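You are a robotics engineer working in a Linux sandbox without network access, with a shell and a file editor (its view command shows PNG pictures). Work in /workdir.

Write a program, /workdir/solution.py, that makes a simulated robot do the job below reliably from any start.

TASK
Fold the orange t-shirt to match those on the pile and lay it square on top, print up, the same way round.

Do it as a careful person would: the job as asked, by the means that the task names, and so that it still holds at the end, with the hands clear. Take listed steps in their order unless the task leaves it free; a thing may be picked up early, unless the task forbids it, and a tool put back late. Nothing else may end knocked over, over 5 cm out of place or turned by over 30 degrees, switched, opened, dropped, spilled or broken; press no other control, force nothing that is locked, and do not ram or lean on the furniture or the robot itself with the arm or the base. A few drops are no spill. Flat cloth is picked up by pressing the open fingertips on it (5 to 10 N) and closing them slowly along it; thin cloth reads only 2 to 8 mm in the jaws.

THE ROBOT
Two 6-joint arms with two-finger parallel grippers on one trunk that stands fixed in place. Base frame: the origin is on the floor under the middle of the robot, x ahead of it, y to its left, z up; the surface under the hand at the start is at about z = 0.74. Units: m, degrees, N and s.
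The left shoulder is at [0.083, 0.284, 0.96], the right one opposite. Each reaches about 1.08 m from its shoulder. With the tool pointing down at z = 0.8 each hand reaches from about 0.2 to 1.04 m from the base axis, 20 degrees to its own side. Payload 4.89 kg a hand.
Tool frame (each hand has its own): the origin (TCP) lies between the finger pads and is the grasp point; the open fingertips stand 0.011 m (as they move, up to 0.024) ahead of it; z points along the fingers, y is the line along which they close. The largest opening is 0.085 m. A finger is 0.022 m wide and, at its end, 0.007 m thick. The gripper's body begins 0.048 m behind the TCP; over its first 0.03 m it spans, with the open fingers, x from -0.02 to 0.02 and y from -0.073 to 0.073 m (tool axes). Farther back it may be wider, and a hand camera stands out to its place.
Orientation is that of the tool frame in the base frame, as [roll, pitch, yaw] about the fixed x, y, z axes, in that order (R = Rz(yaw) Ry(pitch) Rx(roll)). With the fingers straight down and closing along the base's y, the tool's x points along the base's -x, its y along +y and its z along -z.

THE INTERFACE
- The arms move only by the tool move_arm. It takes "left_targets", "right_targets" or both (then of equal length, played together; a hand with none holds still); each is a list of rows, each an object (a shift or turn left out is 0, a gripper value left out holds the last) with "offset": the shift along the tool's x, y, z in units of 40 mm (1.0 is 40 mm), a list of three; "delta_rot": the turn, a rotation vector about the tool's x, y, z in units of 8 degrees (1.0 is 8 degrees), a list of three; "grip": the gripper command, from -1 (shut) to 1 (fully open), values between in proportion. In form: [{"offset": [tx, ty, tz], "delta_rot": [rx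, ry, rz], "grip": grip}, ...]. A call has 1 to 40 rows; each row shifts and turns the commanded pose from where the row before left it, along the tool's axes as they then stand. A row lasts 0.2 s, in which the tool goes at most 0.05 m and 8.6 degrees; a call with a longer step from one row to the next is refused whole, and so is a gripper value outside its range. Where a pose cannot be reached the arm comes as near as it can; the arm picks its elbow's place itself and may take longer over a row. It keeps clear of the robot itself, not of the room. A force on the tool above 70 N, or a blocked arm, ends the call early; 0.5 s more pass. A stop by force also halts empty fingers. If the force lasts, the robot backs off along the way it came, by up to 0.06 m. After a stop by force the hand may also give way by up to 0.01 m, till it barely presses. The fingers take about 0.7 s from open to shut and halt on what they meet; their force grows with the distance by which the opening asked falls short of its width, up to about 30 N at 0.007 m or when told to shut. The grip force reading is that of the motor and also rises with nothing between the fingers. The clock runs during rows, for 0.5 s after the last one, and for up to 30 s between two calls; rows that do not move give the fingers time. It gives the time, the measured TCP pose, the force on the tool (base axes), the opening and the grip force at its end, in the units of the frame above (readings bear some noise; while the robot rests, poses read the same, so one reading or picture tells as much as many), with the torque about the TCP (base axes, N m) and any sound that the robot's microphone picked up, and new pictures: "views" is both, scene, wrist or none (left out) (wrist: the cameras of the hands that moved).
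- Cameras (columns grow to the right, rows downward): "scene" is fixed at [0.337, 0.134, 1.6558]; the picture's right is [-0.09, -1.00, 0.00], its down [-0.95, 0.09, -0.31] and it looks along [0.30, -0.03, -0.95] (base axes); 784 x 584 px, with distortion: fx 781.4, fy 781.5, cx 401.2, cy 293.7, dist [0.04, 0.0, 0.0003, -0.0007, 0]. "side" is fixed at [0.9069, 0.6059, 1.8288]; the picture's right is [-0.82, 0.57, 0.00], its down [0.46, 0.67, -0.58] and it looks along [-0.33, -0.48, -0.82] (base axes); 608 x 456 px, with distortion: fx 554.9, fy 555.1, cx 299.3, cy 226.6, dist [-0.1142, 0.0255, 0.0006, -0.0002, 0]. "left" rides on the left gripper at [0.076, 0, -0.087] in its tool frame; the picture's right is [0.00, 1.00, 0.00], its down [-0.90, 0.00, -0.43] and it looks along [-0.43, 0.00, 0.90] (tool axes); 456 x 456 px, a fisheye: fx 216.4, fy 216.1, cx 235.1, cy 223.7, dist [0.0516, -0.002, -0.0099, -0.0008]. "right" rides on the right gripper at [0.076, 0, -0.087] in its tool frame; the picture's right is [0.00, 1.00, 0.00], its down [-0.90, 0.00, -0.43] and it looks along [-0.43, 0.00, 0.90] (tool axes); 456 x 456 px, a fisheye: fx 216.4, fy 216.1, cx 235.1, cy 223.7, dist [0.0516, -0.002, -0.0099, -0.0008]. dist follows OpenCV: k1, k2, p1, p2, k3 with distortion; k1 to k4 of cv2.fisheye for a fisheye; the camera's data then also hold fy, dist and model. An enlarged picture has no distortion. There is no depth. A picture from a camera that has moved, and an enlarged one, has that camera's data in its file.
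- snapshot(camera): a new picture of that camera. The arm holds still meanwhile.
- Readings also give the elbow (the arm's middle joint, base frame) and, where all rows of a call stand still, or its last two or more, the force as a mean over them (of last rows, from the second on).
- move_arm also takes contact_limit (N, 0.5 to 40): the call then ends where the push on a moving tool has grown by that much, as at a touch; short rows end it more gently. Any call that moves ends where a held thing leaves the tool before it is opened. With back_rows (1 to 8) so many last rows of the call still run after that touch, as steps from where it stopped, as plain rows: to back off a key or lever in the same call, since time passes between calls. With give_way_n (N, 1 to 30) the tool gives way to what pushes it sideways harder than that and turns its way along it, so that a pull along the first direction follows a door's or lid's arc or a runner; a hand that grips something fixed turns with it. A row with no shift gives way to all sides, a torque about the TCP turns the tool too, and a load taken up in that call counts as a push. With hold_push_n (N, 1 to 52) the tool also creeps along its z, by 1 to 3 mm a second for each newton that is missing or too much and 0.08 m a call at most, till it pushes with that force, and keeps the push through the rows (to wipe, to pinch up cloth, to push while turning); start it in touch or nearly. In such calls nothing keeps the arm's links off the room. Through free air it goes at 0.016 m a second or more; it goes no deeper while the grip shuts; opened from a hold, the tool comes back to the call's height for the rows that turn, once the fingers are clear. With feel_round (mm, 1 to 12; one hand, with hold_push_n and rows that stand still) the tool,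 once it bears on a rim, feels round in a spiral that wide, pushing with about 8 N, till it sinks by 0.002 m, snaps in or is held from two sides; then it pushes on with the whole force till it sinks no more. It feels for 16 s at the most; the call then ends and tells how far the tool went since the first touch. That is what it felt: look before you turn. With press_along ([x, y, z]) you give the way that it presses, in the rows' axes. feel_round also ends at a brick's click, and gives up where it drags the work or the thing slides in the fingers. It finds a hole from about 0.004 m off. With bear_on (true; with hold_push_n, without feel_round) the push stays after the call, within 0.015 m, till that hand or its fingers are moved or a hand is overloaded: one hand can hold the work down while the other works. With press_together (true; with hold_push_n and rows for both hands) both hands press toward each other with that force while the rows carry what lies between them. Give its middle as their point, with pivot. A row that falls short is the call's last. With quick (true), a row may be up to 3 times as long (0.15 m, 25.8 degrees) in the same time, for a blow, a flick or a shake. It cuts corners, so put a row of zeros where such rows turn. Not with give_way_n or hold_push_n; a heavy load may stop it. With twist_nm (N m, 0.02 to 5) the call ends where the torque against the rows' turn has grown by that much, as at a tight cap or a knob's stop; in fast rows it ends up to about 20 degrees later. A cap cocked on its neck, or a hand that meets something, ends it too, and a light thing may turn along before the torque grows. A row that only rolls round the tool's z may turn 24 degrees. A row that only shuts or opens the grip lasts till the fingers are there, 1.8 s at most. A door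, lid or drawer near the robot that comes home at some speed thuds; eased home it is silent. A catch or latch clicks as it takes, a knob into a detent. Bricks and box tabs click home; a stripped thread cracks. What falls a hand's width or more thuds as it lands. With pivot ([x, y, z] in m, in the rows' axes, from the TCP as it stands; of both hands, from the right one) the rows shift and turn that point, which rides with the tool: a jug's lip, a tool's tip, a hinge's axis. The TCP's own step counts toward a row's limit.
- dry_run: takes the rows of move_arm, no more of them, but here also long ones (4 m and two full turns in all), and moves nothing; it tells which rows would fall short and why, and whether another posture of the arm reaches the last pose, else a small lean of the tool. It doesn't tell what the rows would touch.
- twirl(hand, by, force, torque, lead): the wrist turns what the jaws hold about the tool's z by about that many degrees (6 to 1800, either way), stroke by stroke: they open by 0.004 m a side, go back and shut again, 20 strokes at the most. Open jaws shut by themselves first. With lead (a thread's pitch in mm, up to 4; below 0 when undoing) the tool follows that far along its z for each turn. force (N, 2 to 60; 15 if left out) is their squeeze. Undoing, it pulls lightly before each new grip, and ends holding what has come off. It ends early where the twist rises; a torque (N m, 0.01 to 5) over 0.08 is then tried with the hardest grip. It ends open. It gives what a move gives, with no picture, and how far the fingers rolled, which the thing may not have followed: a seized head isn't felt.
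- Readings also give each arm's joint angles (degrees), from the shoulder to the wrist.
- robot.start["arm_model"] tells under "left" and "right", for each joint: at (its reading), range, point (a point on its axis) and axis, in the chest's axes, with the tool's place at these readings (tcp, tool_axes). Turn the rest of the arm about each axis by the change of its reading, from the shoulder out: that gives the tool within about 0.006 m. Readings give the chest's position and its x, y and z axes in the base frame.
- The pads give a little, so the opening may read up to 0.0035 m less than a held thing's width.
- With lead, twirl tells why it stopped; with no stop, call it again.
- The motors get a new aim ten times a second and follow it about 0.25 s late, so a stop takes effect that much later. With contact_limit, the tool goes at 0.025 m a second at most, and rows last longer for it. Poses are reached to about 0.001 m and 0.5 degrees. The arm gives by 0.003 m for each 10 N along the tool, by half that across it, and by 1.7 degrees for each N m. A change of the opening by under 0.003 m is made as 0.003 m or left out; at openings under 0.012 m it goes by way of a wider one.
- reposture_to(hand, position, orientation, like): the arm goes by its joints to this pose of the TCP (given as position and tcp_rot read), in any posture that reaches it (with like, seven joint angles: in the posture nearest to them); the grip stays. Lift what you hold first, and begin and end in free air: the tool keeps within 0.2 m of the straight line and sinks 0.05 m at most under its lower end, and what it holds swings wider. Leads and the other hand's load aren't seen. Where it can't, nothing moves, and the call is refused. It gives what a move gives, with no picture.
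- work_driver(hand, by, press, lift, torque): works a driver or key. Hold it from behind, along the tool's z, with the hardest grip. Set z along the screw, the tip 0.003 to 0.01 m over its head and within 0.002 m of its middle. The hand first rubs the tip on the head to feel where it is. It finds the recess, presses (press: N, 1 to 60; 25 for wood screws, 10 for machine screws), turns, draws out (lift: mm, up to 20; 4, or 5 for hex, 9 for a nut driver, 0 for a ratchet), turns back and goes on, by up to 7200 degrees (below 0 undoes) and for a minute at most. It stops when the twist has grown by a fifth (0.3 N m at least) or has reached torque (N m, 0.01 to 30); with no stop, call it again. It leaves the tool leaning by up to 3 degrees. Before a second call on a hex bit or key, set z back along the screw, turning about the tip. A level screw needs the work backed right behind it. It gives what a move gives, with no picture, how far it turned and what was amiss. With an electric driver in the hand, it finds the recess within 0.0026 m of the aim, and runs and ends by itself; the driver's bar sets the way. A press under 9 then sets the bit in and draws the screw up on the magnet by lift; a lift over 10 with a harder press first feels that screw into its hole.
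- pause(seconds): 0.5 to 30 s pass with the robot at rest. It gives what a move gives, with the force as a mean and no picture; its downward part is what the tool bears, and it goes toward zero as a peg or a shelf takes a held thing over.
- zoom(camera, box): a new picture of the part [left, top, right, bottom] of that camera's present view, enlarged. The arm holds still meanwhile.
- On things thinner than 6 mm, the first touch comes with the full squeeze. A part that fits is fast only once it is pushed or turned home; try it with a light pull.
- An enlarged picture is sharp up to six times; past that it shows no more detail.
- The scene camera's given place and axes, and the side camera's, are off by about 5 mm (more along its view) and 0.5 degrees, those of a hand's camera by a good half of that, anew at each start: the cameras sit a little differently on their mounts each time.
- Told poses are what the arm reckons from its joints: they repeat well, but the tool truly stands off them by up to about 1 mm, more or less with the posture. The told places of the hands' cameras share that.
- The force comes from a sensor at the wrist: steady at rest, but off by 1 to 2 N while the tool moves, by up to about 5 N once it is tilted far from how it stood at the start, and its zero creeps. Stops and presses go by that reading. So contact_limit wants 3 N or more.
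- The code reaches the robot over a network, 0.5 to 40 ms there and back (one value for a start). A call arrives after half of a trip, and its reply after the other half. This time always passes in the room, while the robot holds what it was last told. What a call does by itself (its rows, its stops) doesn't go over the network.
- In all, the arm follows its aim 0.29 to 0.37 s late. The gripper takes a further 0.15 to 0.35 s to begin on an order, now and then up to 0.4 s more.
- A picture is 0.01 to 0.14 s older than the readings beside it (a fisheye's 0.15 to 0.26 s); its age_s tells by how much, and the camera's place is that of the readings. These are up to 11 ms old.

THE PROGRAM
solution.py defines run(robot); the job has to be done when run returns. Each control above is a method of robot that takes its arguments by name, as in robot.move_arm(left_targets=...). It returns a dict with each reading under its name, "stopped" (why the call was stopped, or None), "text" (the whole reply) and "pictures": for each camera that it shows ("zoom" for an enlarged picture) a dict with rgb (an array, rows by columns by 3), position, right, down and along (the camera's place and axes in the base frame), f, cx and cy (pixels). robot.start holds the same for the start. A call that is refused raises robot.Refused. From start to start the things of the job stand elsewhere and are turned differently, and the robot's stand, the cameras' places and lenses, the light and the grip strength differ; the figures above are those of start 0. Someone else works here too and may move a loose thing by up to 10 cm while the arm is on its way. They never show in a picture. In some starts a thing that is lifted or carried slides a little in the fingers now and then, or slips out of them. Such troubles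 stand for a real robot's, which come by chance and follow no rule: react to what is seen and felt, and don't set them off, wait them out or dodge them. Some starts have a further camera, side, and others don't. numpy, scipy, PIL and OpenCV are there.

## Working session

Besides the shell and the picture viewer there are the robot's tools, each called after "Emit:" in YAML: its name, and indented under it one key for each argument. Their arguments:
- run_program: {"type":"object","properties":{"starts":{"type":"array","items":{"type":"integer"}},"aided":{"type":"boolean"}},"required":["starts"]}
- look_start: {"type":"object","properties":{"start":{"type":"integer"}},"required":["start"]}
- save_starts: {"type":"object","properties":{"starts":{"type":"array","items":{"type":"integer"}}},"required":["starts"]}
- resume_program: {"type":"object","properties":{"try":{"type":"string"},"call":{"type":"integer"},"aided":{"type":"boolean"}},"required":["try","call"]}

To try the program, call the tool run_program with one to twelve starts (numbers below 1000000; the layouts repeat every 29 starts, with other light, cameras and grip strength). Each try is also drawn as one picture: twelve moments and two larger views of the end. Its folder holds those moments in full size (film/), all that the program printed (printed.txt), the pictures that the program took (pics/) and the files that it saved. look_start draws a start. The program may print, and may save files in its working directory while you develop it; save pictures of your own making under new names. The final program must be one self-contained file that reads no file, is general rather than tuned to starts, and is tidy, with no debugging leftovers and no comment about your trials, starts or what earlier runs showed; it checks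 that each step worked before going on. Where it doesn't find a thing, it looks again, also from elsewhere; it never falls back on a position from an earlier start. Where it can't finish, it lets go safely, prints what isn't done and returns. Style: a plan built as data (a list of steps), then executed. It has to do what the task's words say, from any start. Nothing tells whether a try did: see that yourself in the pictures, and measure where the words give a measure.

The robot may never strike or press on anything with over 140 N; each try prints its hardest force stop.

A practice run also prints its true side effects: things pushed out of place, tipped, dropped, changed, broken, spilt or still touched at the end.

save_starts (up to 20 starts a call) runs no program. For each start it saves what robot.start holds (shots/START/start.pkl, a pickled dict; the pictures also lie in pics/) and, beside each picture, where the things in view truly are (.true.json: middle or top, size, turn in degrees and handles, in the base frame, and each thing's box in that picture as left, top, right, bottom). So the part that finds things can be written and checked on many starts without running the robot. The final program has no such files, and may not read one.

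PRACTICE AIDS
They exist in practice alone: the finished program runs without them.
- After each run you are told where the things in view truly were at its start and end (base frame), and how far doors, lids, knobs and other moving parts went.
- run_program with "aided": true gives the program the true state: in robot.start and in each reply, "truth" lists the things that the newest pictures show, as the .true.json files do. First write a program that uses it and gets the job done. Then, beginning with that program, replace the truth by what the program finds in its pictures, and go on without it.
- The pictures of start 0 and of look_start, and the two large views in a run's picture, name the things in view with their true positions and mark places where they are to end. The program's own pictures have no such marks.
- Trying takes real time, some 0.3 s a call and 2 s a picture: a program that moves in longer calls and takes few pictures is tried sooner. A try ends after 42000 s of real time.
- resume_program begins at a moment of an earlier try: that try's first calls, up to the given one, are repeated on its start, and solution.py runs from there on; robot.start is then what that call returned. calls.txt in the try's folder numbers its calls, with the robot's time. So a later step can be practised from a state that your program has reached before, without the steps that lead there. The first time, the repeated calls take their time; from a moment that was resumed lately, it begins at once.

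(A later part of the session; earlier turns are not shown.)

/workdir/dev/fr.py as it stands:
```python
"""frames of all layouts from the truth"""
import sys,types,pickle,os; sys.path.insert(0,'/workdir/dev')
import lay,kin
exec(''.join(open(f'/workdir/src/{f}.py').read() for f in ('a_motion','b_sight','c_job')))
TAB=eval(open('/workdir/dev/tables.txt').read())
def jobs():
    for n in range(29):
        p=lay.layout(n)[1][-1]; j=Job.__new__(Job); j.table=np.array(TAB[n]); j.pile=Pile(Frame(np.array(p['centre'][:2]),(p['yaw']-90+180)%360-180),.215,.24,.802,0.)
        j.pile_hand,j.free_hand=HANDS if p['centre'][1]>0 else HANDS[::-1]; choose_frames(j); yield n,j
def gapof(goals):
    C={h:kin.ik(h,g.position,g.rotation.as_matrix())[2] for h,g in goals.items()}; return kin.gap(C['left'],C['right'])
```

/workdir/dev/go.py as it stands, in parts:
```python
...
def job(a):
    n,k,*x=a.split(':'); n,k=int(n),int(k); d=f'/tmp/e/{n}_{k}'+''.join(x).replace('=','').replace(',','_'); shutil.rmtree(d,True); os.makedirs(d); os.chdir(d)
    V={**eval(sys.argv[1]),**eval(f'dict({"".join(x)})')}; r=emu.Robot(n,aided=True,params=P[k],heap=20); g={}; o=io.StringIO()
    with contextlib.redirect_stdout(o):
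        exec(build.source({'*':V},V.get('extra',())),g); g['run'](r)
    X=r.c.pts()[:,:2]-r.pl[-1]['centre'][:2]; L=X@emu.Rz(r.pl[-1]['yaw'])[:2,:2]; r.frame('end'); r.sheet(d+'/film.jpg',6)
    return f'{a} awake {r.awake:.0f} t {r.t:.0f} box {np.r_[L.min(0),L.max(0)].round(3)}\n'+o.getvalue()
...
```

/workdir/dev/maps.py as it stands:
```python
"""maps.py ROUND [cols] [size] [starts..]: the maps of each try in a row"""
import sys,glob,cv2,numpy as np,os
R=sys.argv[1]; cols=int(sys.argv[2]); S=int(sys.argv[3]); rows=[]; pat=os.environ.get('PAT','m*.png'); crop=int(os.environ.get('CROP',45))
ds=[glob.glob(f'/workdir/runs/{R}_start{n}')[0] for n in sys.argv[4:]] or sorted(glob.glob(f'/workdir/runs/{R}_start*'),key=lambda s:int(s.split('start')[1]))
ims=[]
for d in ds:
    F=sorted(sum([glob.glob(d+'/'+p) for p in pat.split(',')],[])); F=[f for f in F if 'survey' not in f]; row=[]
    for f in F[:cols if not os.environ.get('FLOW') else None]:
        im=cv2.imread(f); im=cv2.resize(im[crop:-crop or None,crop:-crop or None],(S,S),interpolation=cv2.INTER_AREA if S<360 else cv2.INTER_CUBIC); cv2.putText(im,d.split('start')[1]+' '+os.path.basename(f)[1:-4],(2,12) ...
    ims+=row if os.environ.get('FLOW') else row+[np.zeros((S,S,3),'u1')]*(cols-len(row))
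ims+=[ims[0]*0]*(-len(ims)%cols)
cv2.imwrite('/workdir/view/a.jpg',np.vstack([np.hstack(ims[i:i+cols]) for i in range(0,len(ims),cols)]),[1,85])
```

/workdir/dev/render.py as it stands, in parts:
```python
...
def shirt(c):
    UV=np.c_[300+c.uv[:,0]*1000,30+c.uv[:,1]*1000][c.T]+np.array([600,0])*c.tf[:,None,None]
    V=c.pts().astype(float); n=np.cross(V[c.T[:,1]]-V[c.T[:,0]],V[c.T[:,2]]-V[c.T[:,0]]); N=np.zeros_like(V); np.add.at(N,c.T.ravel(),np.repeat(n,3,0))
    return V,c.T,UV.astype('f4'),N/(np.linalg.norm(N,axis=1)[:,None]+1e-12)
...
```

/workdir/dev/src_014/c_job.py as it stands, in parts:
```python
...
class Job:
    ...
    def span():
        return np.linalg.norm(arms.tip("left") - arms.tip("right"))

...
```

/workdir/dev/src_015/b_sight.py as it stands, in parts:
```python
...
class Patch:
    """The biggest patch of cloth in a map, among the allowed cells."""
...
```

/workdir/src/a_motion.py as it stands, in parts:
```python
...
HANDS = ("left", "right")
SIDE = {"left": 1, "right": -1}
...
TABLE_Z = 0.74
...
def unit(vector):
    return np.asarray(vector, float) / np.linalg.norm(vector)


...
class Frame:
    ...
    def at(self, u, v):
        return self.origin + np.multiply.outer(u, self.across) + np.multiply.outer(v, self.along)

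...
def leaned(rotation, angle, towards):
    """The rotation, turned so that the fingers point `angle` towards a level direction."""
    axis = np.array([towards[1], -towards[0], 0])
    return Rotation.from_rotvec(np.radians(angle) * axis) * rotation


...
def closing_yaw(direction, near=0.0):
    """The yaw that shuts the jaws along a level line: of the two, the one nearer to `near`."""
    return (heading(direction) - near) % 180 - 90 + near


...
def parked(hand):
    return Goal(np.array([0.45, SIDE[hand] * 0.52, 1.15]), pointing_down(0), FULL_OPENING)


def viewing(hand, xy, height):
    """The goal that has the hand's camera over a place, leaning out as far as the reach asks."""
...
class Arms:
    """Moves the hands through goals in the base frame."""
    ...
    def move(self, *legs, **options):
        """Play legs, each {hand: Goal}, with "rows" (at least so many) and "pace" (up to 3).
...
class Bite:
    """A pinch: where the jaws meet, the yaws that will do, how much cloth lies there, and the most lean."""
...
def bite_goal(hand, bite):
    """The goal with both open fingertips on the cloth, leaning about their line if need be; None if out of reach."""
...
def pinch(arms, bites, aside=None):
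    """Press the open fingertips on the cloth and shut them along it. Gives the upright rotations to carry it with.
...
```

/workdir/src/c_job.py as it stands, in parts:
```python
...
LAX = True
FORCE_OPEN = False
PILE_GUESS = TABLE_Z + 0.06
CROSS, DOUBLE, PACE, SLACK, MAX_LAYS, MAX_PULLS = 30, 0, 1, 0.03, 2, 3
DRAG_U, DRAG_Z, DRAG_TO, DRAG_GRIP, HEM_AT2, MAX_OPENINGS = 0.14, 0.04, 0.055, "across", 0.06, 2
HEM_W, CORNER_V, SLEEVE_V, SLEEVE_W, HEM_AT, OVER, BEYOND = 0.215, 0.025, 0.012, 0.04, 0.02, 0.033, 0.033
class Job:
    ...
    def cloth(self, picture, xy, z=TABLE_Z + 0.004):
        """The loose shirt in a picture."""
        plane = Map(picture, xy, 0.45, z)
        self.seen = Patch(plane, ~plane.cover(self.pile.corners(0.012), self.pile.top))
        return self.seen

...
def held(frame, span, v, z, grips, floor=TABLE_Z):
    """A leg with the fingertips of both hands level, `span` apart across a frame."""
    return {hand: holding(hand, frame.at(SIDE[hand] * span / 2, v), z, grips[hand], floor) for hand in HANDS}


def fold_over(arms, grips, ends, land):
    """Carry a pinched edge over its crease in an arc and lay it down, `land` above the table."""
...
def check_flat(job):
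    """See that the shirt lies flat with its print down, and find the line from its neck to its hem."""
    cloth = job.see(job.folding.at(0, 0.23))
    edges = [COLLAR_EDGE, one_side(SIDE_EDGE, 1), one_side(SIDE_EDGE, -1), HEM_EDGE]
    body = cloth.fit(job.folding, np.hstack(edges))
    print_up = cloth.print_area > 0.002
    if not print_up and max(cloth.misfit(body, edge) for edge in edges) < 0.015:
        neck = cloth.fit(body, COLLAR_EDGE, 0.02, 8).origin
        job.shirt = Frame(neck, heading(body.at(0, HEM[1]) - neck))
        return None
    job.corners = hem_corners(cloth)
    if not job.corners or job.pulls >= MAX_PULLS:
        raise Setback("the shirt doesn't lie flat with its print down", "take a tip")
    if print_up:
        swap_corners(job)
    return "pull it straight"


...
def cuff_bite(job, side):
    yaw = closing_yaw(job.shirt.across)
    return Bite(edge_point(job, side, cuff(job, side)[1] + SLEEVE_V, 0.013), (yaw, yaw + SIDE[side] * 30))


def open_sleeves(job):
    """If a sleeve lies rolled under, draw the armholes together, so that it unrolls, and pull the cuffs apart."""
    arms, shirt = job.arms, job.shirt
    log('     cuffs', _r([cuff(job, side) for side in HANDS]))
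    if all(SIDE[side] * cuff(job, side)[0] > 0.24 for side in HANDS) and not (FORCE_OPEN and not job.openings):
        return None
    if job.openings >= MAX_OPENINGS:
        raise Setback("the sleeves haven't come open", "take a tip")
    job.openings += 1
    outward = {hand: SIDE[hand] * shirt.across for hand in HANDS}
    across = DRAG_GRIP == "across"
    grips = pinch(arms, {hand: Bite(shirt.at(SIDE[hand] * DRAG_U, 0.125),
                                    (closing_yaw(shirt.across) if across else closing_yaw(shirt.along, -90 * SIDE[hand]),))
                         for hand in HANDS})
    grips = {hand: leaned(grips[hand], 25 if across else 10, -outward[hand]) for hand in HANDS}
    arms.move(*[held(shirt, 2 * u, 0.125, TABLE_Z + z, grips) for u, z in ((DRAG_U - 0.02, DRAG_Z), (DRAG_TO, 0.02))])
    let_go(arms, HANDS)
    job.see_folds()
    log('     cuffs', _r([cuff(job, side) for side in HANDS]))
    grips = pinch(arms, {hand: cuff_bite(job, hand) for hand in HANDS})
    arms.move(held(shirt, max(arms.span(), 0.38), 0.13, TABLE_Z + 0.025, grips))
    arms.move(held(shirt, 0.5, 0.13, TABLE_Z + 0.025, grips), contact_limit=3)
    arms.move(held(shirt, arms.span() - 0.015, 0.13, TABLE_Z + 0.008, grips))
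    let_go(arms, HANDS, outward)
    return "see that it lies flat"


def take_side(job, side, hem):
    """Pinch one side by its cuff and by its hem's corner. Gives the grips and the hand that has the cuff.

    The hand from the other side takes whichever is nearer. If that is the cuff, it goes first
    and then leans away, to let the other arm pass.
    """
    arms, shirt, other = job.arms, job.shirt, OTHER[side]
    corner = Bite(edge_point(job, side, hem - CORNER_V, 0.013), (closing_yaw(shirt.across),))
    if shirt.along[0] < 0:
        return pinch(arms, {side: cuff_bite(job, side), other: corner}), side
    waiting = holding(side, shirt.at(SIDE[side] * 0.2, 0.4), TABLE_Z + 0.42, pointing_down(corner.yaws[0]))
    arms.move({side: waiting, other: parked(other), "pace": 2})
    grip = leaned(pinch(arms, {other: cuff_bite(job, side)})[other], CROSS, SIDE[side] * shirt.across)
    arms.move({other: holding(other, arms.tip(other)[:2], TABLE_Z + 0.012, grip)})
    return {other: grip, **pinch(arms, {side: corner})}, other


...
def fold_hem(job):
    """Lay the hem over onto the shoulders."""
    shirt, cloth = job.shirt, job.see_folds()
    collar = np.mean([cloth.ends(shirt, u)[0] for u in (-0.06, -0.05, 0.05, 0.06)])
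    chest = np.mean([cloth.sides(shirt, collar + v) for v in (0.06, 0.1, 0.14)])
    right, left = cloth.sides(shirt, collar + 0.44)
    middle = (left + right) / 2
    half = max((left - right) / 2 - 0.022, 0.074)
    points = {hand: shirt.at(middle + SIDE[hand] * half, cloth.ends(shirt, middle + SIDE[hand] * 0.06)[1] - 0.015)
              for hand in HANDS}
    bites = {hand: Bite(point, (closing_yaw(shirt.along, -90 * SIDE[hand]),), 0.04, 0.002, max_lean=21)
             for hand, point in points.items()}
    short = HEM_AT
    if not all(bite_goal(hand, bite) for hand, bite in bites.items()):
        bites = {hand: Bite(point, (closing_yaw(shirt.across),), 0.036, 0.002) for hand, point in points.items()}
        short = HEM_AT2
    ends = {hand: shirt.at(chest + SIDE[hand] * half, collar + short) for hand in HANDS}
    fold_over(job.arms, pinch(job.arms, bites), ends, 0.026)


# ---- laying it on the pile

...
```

```bash
cd /workdir && python3 - <<'E'
p='/workdir/src/c_job.py'; s=open(p).read()
s=s.replace('''    grip = leaned(pinch(arms, {other: cuff_bite(job, side)})[other], CROSS, SIDE[side] * shirt.across)
''','''    away = unit(SIDE[side] * shirt.across + FORWARD * shirt.along)
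    grip = leaned(pinch(arms, {other: cuff_bite(job, side)})[other], CROSS, away)
''')
s=s.replace('FORCE_OPEN = False','FORCE_OPEN, NO_OPEN, FORWARD, PULL_Z, FLAT_TOL = False, False, 0.0, 0.01, 0.015')
s=s.replace('0.14, 0.04, 0.055, "across"','0.14, 0.012, 0.06, "across"').replace('(DRAG_TO, 0.02))','(DRAG_TO, 0.012))')
s=s.replace('0.13, TABLE_Z + 0.025, grips','0.13, TABLE_Z + PULL_Z, grips').replace('held(shirt, 0.5, 0.13','held(shirt, 0.49, 0.13').replace('''    arms.move(held(shirt, arms.span() - 0.015, 0.13, TABLE_Z + 0.008, grips))
''','')
s=s.replace("    if all(SIDE[side] * cuff","    if NO_OPEN or all(SIDE[side] * cuff")
s=s.replace("for edge in edges) < 0.015:","for edge in edges) < (FLAT_TOL if job.openings else 0.015):")
open(p,'w').write(s)
E
cat > dev/dry.py <<'E'
"""kinematics only: least gap between the arms in the folding steps, all layouts"""
import fr,sys; from fr import *
fr.log=lambda *a:None; fr._r=lambda *a:None
class K:
    class Refused(Exception): pass
    def __init__(s): s.p={h:parked(h)[:2] for h in HANDS}; s.start=s.rd(); s.worst=(9,); s.ex=-9; s.q=[]
    def rd(s):
        d=dict(stopped=None,text='')
        for h in HANDS: d.update({h+'_position':s.p[h][0],h+'_tcp_rot':s.p[h][1].as_euler('xyz',degrees=True),h+'_gripper_width':.003})
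        return d
    def move_arm(s,left_targets=None,right_targets=None,quick=False,**k):
        R={h:r for h,r in zip(HANDS,(left_targets,right_targets)) if r}
        for i in range(len(next(iter(R.values())))):
            for h in R:
                p,r=s.p[h]; o,t=np.array(R[h][i]['offset'])*.04,np.array(R[h][i]['delta_rot'])*8; assert np.linalg.norm(o)<.05*(1+2*quick) and np.linalg.norm(t)<8.6*(1+2*quick)
                s.p[h]=p+r.apply(o),r*Rotation.from_rotvec(t,degrees=True)
            I={h:kin.ik(h,s.p[h][0],s.p[h][1].as_matrix()) for h in HANDS}; s.worst=min(s.worst,kin.gap(I['left'][2],I['right'][2])); s.ex=max(s.ex,*[I[h][1] for h in HANDS]); s.q+=[I[h][0] for h in HANDS]
        return s.rd()
class Ideal:
    def __init__(s,f,U):
        u,v=np.meshgrid(np.arange(-.27,.27,.003),np.arange(0,.476,.003)); m=abs(u)<np.minimum(U,np.interp(v,[0,.122,.2,.2001,.476],[.053,.267,.225,.173,.173])); s.points=f.at(u[m],v[m])
    tip,sides,ends=Patch.tip,Patch.sides,Patch.ends
def test(j,step,U=1):
    j.robot=k=K(); j.arms=Arms(k); j.shirt=j.folding; j.seen=Ideal(j.shirt,U); j.openings=0
    def see(): j.arms.move({j.free_hand:viewing(j.free_hand,j.shirt.at(0,.23),.52),j.pile_hand:parked(j.pile_hand),'pace':2}); return j.seen
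    j.see_folds=see
    try: see(); step(j); see()
    except Setback as e: return '  FAIL  '
    q=np.array(k.q); bad=q[:,2].max()>164 or q[:,3].min()<-66 or abs(q[:,5]).max()>175 or q[:,4].min()<12 or q[:,4].max()>168
    return '%4.0f(%d%d)'%(k.worst[0]*1e3,*k.worst[1:])+('R' if k.ex>.001 else 'J' if bad else ' ')
if __name__=='__main__':
    V=eval(sys.argv[1])
    for n,j in jobs():
        row=[]
        for v in V:
            vars(fr).update(v); row+=[test(j,fold_first_side),test(j,fold_second_side),'|']
        print('%2d'%n,*row,test(j,open_sleeves,.21),test(j,fold_hem,.095))
E
cd dev && time python3 dry.py "[dict(CROSS=30,FORWARD=0),dict(CROSS=36,FORWARD=.4),dict(CROSS=36,FORWARD=0)]"
```

```text
 0   90(54)    59(15)  |  114(51)    59(15)  |  100(54)    59(15)  |   55(66)    -2(66) 
 1   81(45)    92(51)  |   81(45)    92(51)  |   81(45)    92(51)  |   55(66)    64(55) 
 2   58(54)    68(45)  |  104(54)    86(15)  |   67(54)    78(45)  |   55(66)    -2(66) 
 3   77(54)    76(15)  |  123(58)    57(15)  |   88(54)    76(15)  |   55(66)    -2(66)R
 4  122(54)   105(45)  |  125(41)   110(15)  |  125(41)   114(45)  |   55(66)    64(55) 
 5  128(54)    43(15)  |  135(41)    43(15)  |  135(41)    43(15)  |   55(66)    64(55) 
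 6   39(45)    50(50)  |   39(45)    50(50)  |   39(45)    50(50)  |   55(66)    64(55) 
 7    1(54)    -1(45)  |   48(54)    47(45)  |   14(54)    13(45)  |   55(66)    -2(66) 
 8   69(54)    54(15)  |  113(54)    49(15)  |   79(54)    54(15)  |   55(66)    -2(66) 
 9  113(41)   106(45)  |  113(41)   107(15)  |  113(41)   114(45)  |   55(66)    64(55) 
10   71(54)    69(45)  |   96(51)    91(15)  |   81(54)    78(45)  |   55(66)    -2(66) 
11   79(54)    42(05)  |  121(58)    21(15)  |   90(54)    42(05)  |   55(66)    -2(66) 
12  117(54)   108(45)  |  121(41)   126(15)  |  121(41)   117(45)  |   55(66)    64(55) 
13   69(45)   104(51)  |   69(45)   104(51)  |   69(45)   104(51)  |   55(66)    64(55) 
14   58(54)    68(45)  |  104(54)    86(15)  |   67(54)    78(45)  |   55(66)    -2(66) 
15   37(54)    78(45)  |   80(54)    63(15)  |   47(54)    86(45)  |   55(66)    -2(66) 
16  130(58)    45(05)  |  130(58)    45(05)  |  130(58)    45(05)  |   55(66)    64(55) 
17  125(54)   105(45)  |  142(41)   110(05)  |  136(54)   113(45)  |   55(66)    64(55) 
18  101(54)    97(14)  |   97(51)    72(15)  |  111(54)    97(14)  |   55(66)    -2(66) 
19   29(45)    90(50)  |   29(45)    90(50)  |   29(45)    90(50)  |   55(66)    64(55) 
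20  125(54)   105(45)  |  137(41)   113(05)  |  135(54)   113(45)  |   55(66)    64(55) 
21   85(45)    87(40)  |   85(45)    87(40)  |   85(45)    87(40)  |   55(66)    64(55) 
22   69(45)   104(51)  |   69(45)   104(51)  |   69(45)   104(51)  |   55(66)    64(55) 
23   73(45)    95(51)  |   73(45)    95(51)  |   73(45)    95(51)  |   55(66)    64(55) 
24  109(41)   108(45)  |  109(41)   116(15)  |  109(41)   117(45)  |   55(66)    64(55) 
25   58(54)    68(45)  |   99(64)    85(15)  |   68(54)    77(45)  |   55(66)    -2(66) 
26  141(54)    72(15)  |  164(58)    59(15)  |  152(54)    72(15)  |   55(66)    62(45) 
27  118(54)   108(45)  |  130(41)   129(15)  |  128(54)   117(45)  |   55(66)    64(55) 
28  120(54)    49(15)  |  116(51)    49(15)  |  131(54)    49(15)  |   55(66)    64(55) 
real	1m0.520s
user	0m58.067s
sys	0m2.563s
```

```bash
cd /workdir && python3 - <<'E'
p='/workdir/src/c_job.py'; s=open(p).read()
s=s.replace('False, False, 0.0, 0.01','False, False, 0.25, 0.01').replace('MAX_PULLS = 30, 0,','MAX_PULLS = 33, 0,')
a=s.index('    half = max((left - right) / 2 - 0.022'); b=s.index('# ---- laying it on the pile')
s=s[:a]+'''    hem = {hand: cloth.ends(shirt, middle + SIDE[hand] * 0.06)[1] for hand in HANDS}
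    half, short = (left - right) / 2 - 0.024, HEM_AT
    bites = {hand: Bite(shirt.at(middle + SIDE[hand] * half, hem[hand] - 0.015),
                        (closing_yaw(shirt.along, -90 * SIDE[hand]),), 0.04, 0.002, max_lean=21) for hand in HANDS}
    if not all(bite_goal(hand, bite) for hand, bite in bites.items()):
        half, short = max(half, 0.077), HEM_AT2
        bites = {hand: Bite(shirt.at(middle + SIDE[hand] * half, hem[hand] - 0.015),
                            (closing_yaw(shirt.across),), 0.036, 0.002) for hand in HANDS}
    ends = {hand: shirt.at(chest + SIDE[hand] * half, collar + short) for hand in HANDS}
    fold_over(job.arms, pinch(job.arms, bites), ends, 0.026)


'''+s[b:]
open(p,'w').write(s)
E
rm -rf /tmp/e/*; python3 dev/go.py "dict(setbacks=0,lenient=('evenly','square','flat on'),extra=('emuflat',),survey='place',first='see that it lies flat',FORCE_OPEN=True,FLAT_TOL=.03)" 7:1 5:1 2>&1 | cut -c1-150 | tail -30; grep -l Traceback /tmp/e/*/log.txt; grep -hE "^==|SETBACK|OFF" /tmp/e/*/log.txt | tr '\n' ' '
cp -r src dev/src_016; python3 dev/build.py "{'*':dict(setbacks=3,tmax=240,FLAT_TOL=.03,lenient=('evenly','square on','flat on','sleeves haven'),views=('stack',),side=('stack',)), 4:dict(NO_OPEN=True),19:dict(NO_OPEN=True),8:dict(NO_OPEN=True,SLEEVE_W=.02),26:dict(NO_OPEN=True,SLEEVE_W=.02),5:dict(SLEEVE_W=.025),13:dict(SLEEVE_W=.025),11:dict(DRAG_Z=.04),6:dict(DRAG_Z=.04),9:dict(DRAG_GRIP='along'),7:dict(DRAG_GRIP='along')}"
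```

```text
7:1 awake 76 t 200 box [-0.157 -0.176  0.162  0.053]
  !! call 85 t=129.0 arms 0.008 apart, parts 6,6
  !! call 86 t=130.1 arms 0.007 apart, parts 6,6
  !! call 87 t=131.0 arms 0.007 apart, parts 6,6
  !! call 88 t=134.7 arms 0.004 apart, parts 6,6
  !! call 89 t=135.9 arms 0.004 apart, parts 6,6
  !! call 90 t=136.8 arms 0.004 apart, parts 6,6
  !! call 95 t=145.0 right part 7 touches pile
  !! call 96 t=146.2 right part 7 touches pile
  !! call 114 t=178.1 right part 7 touches pile
  !! call 115 t=179.3 right part 6 touches pile
Couldn't leave the pile in its place: the pile isn't back in its place.
  !! call 122 t=194.5 right part 6 touches pile
  !! call 123 t=194.7 right part 6 touches pile
Not done: leave the pile in its place.

5:1 awake 56 t 127 box [-0.188 -0.169  0.187  0.049]
  !! call 61 t=93.6 right out of reach by 0.001 at [0.81 0.1  0.88]
  !! call 62 t=93.8 right out of reach by 0.002 at [0.81 0.1  0.87]
The shirt is folded and lies on the pile.

== place == check_flat == open_sleeves == check_flat == open_sleeves == fold_first_side == fold_second_side == even_sides SETBACK even_sides the sides aren't folded in evenly None == fold_hem == draw_pile_near == take_bundle == stack == check_stack SETBACK check_stack the shirt doesn't lie square on the pile None == return_pile == place == check_flat == open_sleeves == check_flat == pull_straight == check_flat == open_sleeves == check_flat == open_sleeves == fold_first_side == fold_second_side == even_sides SETBACK even_sides the sides aren't folded in evenly None == fold_hem == draw_pile_near == take_bundle == stack == check_stack SETBACK check_stack the shirt doesn't lie square on the pile None == return_pile SETBACK return_pile the pile isn't back in its place None 
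```

Emit:
run_program:
  starts: [2,4,5,6,7,8,9,11,13,16,19,26]
  aided: true

```text
start 2: the program ran to its end; ended at 259 s after 123 calls; force stops 0; side effects: none; picture: runs/016_start2/film.png
truly, at the start (base frame, m): orange t-shirt middle [0.691, -0.075, 0.766], its own corners (two of the hem, then the upper outer ends) [[0.631, -0.078, 0.746], [0.672, -0.043, 0.742], [0.688, -0.11, 0.741], [0.739, 0.063, 0.747]], the middle of its top edge [0.742, -0.053, 0.742], 20% lying open; folded orange t-shirt middle [0.795, -0.507, 0.792], turned -95.0 degrees; folded orange t-shirt middle [0.799, -0.505, 0.771], turned -94.0 degrees; folded orange t-shirt middle [0.793, -0.513, 0.75], turned -97.0 degrees
truly, at the end (base frame, m): orange t-shirt middle [0.746, 0.023, 0.744], its own corners (two of the hem, then the upper outer ends) [[1.003, 0.175, 0.75], [0.994, -0.147, 0.752], [0.65, -0.149, 0.742], [0.657, 0.202, 0.746]], the middle of its top edge [0.522, 0.026, 0.742], 94% lying open; folded orange t-shirt middle [0.799, -0.505, 0.771], turned -94.0 degrees; folded orange t-shirt middle [0.795, -0.507, 0.792], turned -95.0 degrees; folded orange t-shirt middle [0.793, -0.513, 0.75], turned -97.0 degrees
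Couldn't see that the hem lies open: the shirt hasn't come open.

start 4: the program ran to its end; ended at 183 s after 99 calls; force stops 0; side effects: none; picture: runs/016_start4/film.png
truly, at the start (base frame, m): orange t-shirt middle [0.617, 0.024, 0.766], its own corners (two of the hem, then the upper outer ends) [[0.562, 0.0, 0.746], [0.588, 0.047, 0.742], [0.627, -0.009, 0.741], [0.614, 0.17, 0.747]], the middle of its top edge [0.657, 0.063, 0.742], 20% lying open; folded orange t-shirt middle [0.536, -0.309, 0.792], turned -78.0 degrees; folded orange t-shirt middle [0.542, -0.297, 0.771], turned -77.0 degrees; folded orange t-shirt middle [0.538, -0.305, 0.75], turned -79.0 degrees
truly, at the end (base frame, m): orange t-shirt middle [0.512, -0.312, 0.815], its own corners (two of the hem, then the upper outer ends) [[0.605, -0.227, 0.818], [0.638, -0.354, 0.812], [0.533, -0.355, 0.811], [0.518, -0.225, 0.812]], the middle of its top edge [0.629, -0.3, 0.807], 29% lying open; folded orange t-shirt middle [0.536, -0.309, 0.792], turned -78.0 degrees; folded orange t-shirt middle [0.542, -0.297, 0.771], turned -77.0 degrees
The shirt is folded and lies on the pile.

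start 5: the program ran to its end; ended at 241 s after 132 calls; force stops 0; side effects: none; picture: runs/016_start5/film.png
truly, at the start (base frame, m): orange t-shirt middle [0.58, -0.025, 0.766], its own corners (two of the hem, then the upper outer ends) [[0.529, -0.057, 0.746], [0.548, -0.006, 0.742], [0.595, -0.057, 0.741], [0.555, 0.119, 0.747]], the middle of its top edge [0.613, 0.019, 0.742], 20% lying open; folded orange t-shirt middle [0.619, -0.285, 0.792], turned -74.0 degrees; folded orange t-shirt middle [0.624, -0.274, 0.771], turned -73.0 degrees; folded orange t-shirt middle [0.62, -0.28, 0.75], turned -75.0 degrees
truly, at the end (base frame, m): orange t-shirt middle [0.619, -0.28, 0.815], its own corners (two of the hem, then the upper outer ends) [[0.705, -0.205, 0.807], [0.706, -0.328, 0.81], [0.651, -0.276, 0.807], [0.657, -0.255, 0.807]], the middle of its top edge [0.741, -0.242, 0.786], 31% lying open; folded orange t-shirt middle [0.619, -0.285, 0.792], turned -74.0 degrees; folded orange t-shirt middle [0.624, -0.274, 0.771], turned -73.0 degrees; folded orange t-shirt middle [0.62, -0.28, 0.75], turned -75.0 degrees

start 6: the program ran to its end; ended at 195 s after 107 calls; force stops 0; side effects: none; picture: runs/016_start6/film.png
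truly, at the start (base frame, m): orange t-shirt middle [0.735, -0.163, 0.766], its own corners (two of the hem, then the upper outer ends) [[0.789, -0.138, 0.746], [0.765, -0.186, 0.742], [0.724, -0.13, 0.741], [0.743, -0.309, 0.747]], the middle of its top edge [0.696, -0.203, 0.742], 21% lying open; folded orange t-shirt middle [0.69, 0.235, 0.792], turned 64.0 degrees; folded orange t-shirt middle [0.685, 0.23, 0.771], turned 65.0 degrees; folded orange t-shirt middle [0.692, 0.232, 0.75], turned 62.0 degrees
truly, at the end (base frame, m): orange t-shirt middle [0.688, 0.229, 0.812], its own corners (two of the hem, then the upper outer ends) [[0.542, 0.197, 0.806], [0.632, 0.365, 0.803], [0.648, 0.252, 0.816], [0.656, 0.229, 0.807]], the middle of its top edge [0.574, 0.274, 0.801], 32% lying open
The shirt is folded and lies on the pile.

start 7: the program ran to its end; ended at 246 s after 127 calls; force stops 0; side effects: none; picture: runs/016_start7/film.png
truly, at the start (base frame, m): orange t-shirt middle [0.776, 0.001, 0.766], its own corners (two of the hem, then the upper outer ends) [[0.731, -0.039, 0.746], [0.741, 0.014, 0.742], [0.796, -0.028, 0.741], [0.728, 0.139, 0.747]], the middle of its top edge [0.802, 0.05, 0.742], 20% lying open; folded orange t-shirt middle [0.778, -0.434, 0.792], turned -117.0 degrees; folded orange t-shirt middle [0.784, -0.429, 0.771], turned -115.0 degrees; folded orange t-shirt middle [0.776, -0.431, 0.75], turned -118.0 degrees
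truly, at the end (base frame, m): orange t-shirt middle [0.758, 0.035, 0.746], its own corners (two of the hem, then the upper outer ends) [[0.998, 0.204, 0.749], [0.988, -0.025, 0.758], [0.683, -0.05, 0.761], [0.653, 0.189, 0.741]], the middle of its top edge [0.555, -0.01, 0.742], 74% lying open; folded orange t-shirt middle [0.784, -0.429, 0.771], turned -115.0 degrees; folded orange t-shirt middle [0.778, -0.434, 0.792], turned -117.0 degrees

start 8: the program ran to its end; ended at 257 s after 123 calls; force stops 0; side effects: none; picture: runs/016_start8/film.png
truly, at the start (base frame, m): orange t-shirt middle [0.7, -0.035, 0.766], its own corners (two of the hem, then the upper outer ends) [[0.643, -0.049, 0.746], [0.676, -0.007, 0.742], [0.705, -0.069, 0.741], [0.72, 0.11, 0.747]], the middle of its top edge [0.746, -0.002, 0.742], 21% lying open; folded orange t-shirt middle [0.741, -0.305, 0.792], turned -111.0 degrees; folded orange t-shirt middle [0.747, -0.304, 0.771], turned -109.0 degrees; folded orange t-shirt middle [0.74, -0.306, 0.75], turned -112.0 degrees
truly, at the end (base frame, m): orange t-shirt middle [0.696, 0.17, 0.745], its own corners (two of the hem, then the upper outer ends) [[0.948, 0.321, 0.742], [0.947, 0.118, 0.758], [0.598, 0.07, 0.769], [0.587, 0.331, 0.741]], the middle of its top edge [0.478, 0.137, 0.742], 74% lying open; folded orange t-shirt middle [0.747, -0.304, 0.771], turned -109.0 degrees; folded orange t-shirt middle [0.741, -0.305, 0.792], turned -111.0 degrees; folded orange t-shirt middle [0.74, -0.306, 0.75], turned -112.0 degrees
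Couldn't see that it lies flat: the shirt doesn't lie flat with its print down.

start 9: the program ran to its end; ended at 214 s after 116 calls; force stops 0; side effects: none; picture: runs/016_start9/film.png
truly, at the start (base frame, m): orange t-shirt middle [0.636, 0.003, 0.766], its own corners (two of the hem, then the upper outer ends) [[0.58, -0.018, 0.746], [0.609, 0.028, 0.742], [0.645, -0.031, 0.741], [0.64, 0.149, 0.747]], the middle of its top edge [0.678, 0.04, 0.742], 20% lying open; folded orange t-shirt middle [0.687, -0.28, 0.792], turned -65.0 degrees; folded orange t-shirt middle [0.69, -0.274, 0.771], turned -64.0 degrees; folded orange t-shirt middle [0.688, -0.282, 0.75], turned -67.0 degrees
truly, at the end (base frame, m): orange t-shirt middle [0.673, -0.281, 0.814], its own corners (two of the hem, then the upper outer ends) [[0.766, -0.182, 0.81], [0.824, -0.296, 0.813], [0.686, -0.27, 0.81], [0.669, -0.25, 0.807]], the middle of its top edge [0.78, -0.24, 0.809], 30% lying open
The shirt is folded and lies on the pile.

start 11: the program ran to its end; ended at 241 s after 133 calls; force stops 0; side effects: none; picture: runs/016_start11/film.png
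truly, at the start (base frame, m): orange t-shirt middle [0.756, 0.066, 0.766], its own corners (two of the hem, then the upper outer ends) [[0.696, 0.067, 0.746], [0.739, 0.099, 0.742], [0.752, 0.031, 0.741], [0.814, 0.2, 0.747]], the middle of its top edge [0.808, 0.085, 0.742], 20% lying open; folded orange t-shirt middle [0.758, -0.233, 0.792], turned -89.0 degrees; folded orange t-shirt middle [0.766, -0.226, 0.771], turned -88.0 degrees; folded orange t-shirt middle [0.757, -0.234, 0.75], turned -91.0 degrees
truly, at the end (base frame, m): orange t-shirt middle [0.757, -0.232, 0.815], its own corners (two of the hem, then the upper outer ends) [[0.837, -0.099, 0.77], [0.847, -0.296, 0.815], [0.772, -0.28, 0.819], [0.809, -0.202, 0.807]], the middle of its top edge [0.887, -0.246, 0.789], 33% lying open
The shirt is folded and lies on the pile.

start 13: the program ran to its end; ended at 228 s after 124 calls; force stops 0; side effects: none; picture: runs/016_start13/film.png
truly, at the start (base frame, m): orange t-shirt middle [0.755, -0.04, 0.766], its own corners (two of the hem, then the upper outer ends) [[0.815, -0.031, 0.746], [0.777, -0.07, 0.742], [0.754, -0.005, 0.741], [0.72, -0.182, 0.747]], the middle of its top edge [0.707, -0.067, 0.742], 20% lying open; folded orange t-shirt middle [0.657, 0.411, 0.792], turned 86.0 degrees; folded orange t-shirt middle [0.653, 0.408, 0.771], turned 87.0 degrees; folded orange t-shirt middle [0.659, 0.416, 0.75], turned 85.0 degrees
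truly, at the end (base frame, m): orange t-shirt middle [0.671, 0.403, 0.816], its own corners (two of the hem, then the upper outer ends) [[0.571, 0.346, 0.807], [0.574, 0.477, 0.815], [0.648, 0.399, 0.823], [0.657, 0.37, 0.807]], the middle of its top edge [0.547, 0.412, 0.804], 29% lying open; folded orange t-shirt middle [0.657, 0.411, 0.792], turned 86.0 degrees; folded orange t-shirt middle [0.653, 0.408, 0.771], turned 87.0 degrees
The shirt is folded and lies on the pile.

start 16: the program ran to its end; ended at 254 s after 124 calls; force stops 0; side effects: none; picture: runs/016_start16/film.png
truly, at the start (base frame, m): orange t-shirt middle [0.531, 0.047, 0.766], its own corners (two of the hem, then the upper outer ends) [[0.479, 0.017, 0.746], [0.499, 0.067, 0.742], [0.545, 0.015, 0.741], [0.51, 0.191, 0.747]], the middle of its top edge [0.566, 0.09, 0.742], 21% lying open; folded orange t-shirt middle [0.602, -0.209, 0.792], turned -100.0 degrees; folded orange t-shirt middle [0.607, -0.212, 0.771], turned -99.0 degrees; folded orange t-shirt middle [0.601, -0.218, 0.75], turned -102.0 degrees
truly, at the end (base frame, m): orange t-shirt middle [0.546, 0.238, 0.748], its own corners (two of the hem, then the upper outer ends) [[0.789, 0.299, 0.763], [0.773, 0.203, 0.758], [0.469, 0.213, 0.747], [0.447, 0.26, 0.755]], the middle of its top edge [0.338, 0.245, 0.736], 53% lying open

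start 19: the program ran to its end; ended at 185 s after 100 calls; force stops 0; side effects: none; picture: runs/016_start19/film.png
truly, at the start (base frame, m): orange t-shirt middle [0.724, -0.078, 0.766], its own corners (two of the hem, then the upper outer ends) [[0.784, -0.075, 0.746], [0.743, -0.11, 0.742], [0.727, -0.043, 0.741], [0.675, -0.216, 0.747]], the middle of its top edge [0.673, -0.1, 0.742], 21% lying open; folded orange t-shirt middle [0.684, 0.288, 0.792], turned 83.0 degrees; folded orange t-shirt middle [0.679, 0.288, 0.771], turned 84.0 degrees; folded orange t-shirt middle [0.685, 0.295, 0.75], turned 82.0 degrees
truly, at the end (base frame, m): orange t-shirt middle [0.689, 0.276, 0.817], its own corners (two of the hem, then the upper outer ends) [[0.565, 0.22, 0.811], [0.601, 0.345, 0.82], [0.706, 0.327, 0.811], [0.671, 0.21, 0.811]], the middle of its top edge [0.571, 0.289, 0.804], 28% lying open
The shirt is folded and lies on the pile.

start 26: the program ran to its end; ended at 180 s after 100 calls; force stops 0; side effects: none; picture: runs/016_start26/film.png
truly, at the start (base frame, m): orange t-shirt middle [0.556, 0.1, 0.766], its own corners (two of the hem, then the upper outer ends) [[0.51, 0.061, 0.746], [0.521, 0.114, 0.742], [0.575, 0.071, 0.741], [0.511, 0.239, 0.747]], the middle of its top edge [0.583, 0.148, 0.742], 20% lying open; folded orange t-shirt middle [0.593, -0.257, 0.792], turned -64.0 degrees; folded orange t-shirt middle [0.596, -0.251, 0.771], turned -63.0 degrees; folded orange t-shirt middle [0.594, -0.259, 0.75], turned -66.0 degrees
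truly, at the end (base frame, m): orange t-shirt middle [0.57, -0.266, 0.814], its own corners (two of the hem, then the upper outer ends) [[0.647, -0.139, 0.815], [0.719, -0.266, 0.807], [0.6, -0.319, 0.812], [0.55, -0.209, 0.811]], the middle of its top edge [0.673, -0.217, 0.811], 29% lying open
The shirt is folded and lies on the pile.
```

```bash
cd /workdir; for s in 2 4 5 6 7 8 9 11 13 16 19 26; do echo "-- $s: $(grep -E '^==|SETBACK|OFF' runs/016_start$s/log.txt | sed 's/== //' | cut -c1-100 | tr '\n' ' ' | sed 's/survey take_tip take_opposite_tip lay_out see_hem/S/; s/pull_straight/P/g; s/check_flat/C/g; s/open_sleeves/O/g; s/fold_first_side fold_second_side even_sides/FF/; s/fold_hem draw_pile_near take_bundle stack check_stack/HBS/')"; done; PAT='m*check_flat.png,m*open_sl*.png,m*fold_second*.png,m*even*.png,m*bundle.png,m999*' python3 dev/maps.py 016 9 210 4 19 26 8 5 6 9 13
```

```text
-- 2: S lay_out see_hem SETBACK see_hem the shirt hasn't come open take a tip take_tip take_opposite_tip lay_out see_hem lay_out see_hem P C O C O C P C 
-- 4: S P C O FF HBS SETBACK check_stack the shirt doesn't lie square on the pile None return_pile 
-- 5: S P C O C O C O SETBACK O the sleeves haven't come open take a tip FF HBS SETBACK check_stack the shirt doesn't lie square on the pile None return_pile 
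-- 6: S P C O C O FF HBS SETBACK check_stack the shirt doesn't lie square on the pile None return_pile 
-- 7: S P C O C O C P C O C O C O SETBACK O the sleeves haven't come open take a tip fold_first_side fold_second_side 
-- 8: S lay_out see_hem P C P C P C SETBACK C the shirt doesn't lie flat with its print down take a tip take_tip take_opposite_tip lay_out see_hem lay_out see_hem P C O fold_first_side fold_second_side 
-- 9: S P C O C O FF HBS return_pile 
-- 11: S P C O C O C O FF HBS SETBACK check_stack the shirt doesn't lie square on the pile None return_pile 
-- 13: S P C O C O C O SETBACK O the sleeves haven't come open take a tip FF HBS return_pile 
-- 16: S P C O C P C O C O C O FF 
-- 19: S lay_out see_hem P C O FF HBS return_pile 
-- 26: S P C O FF HBS return_pile 
```

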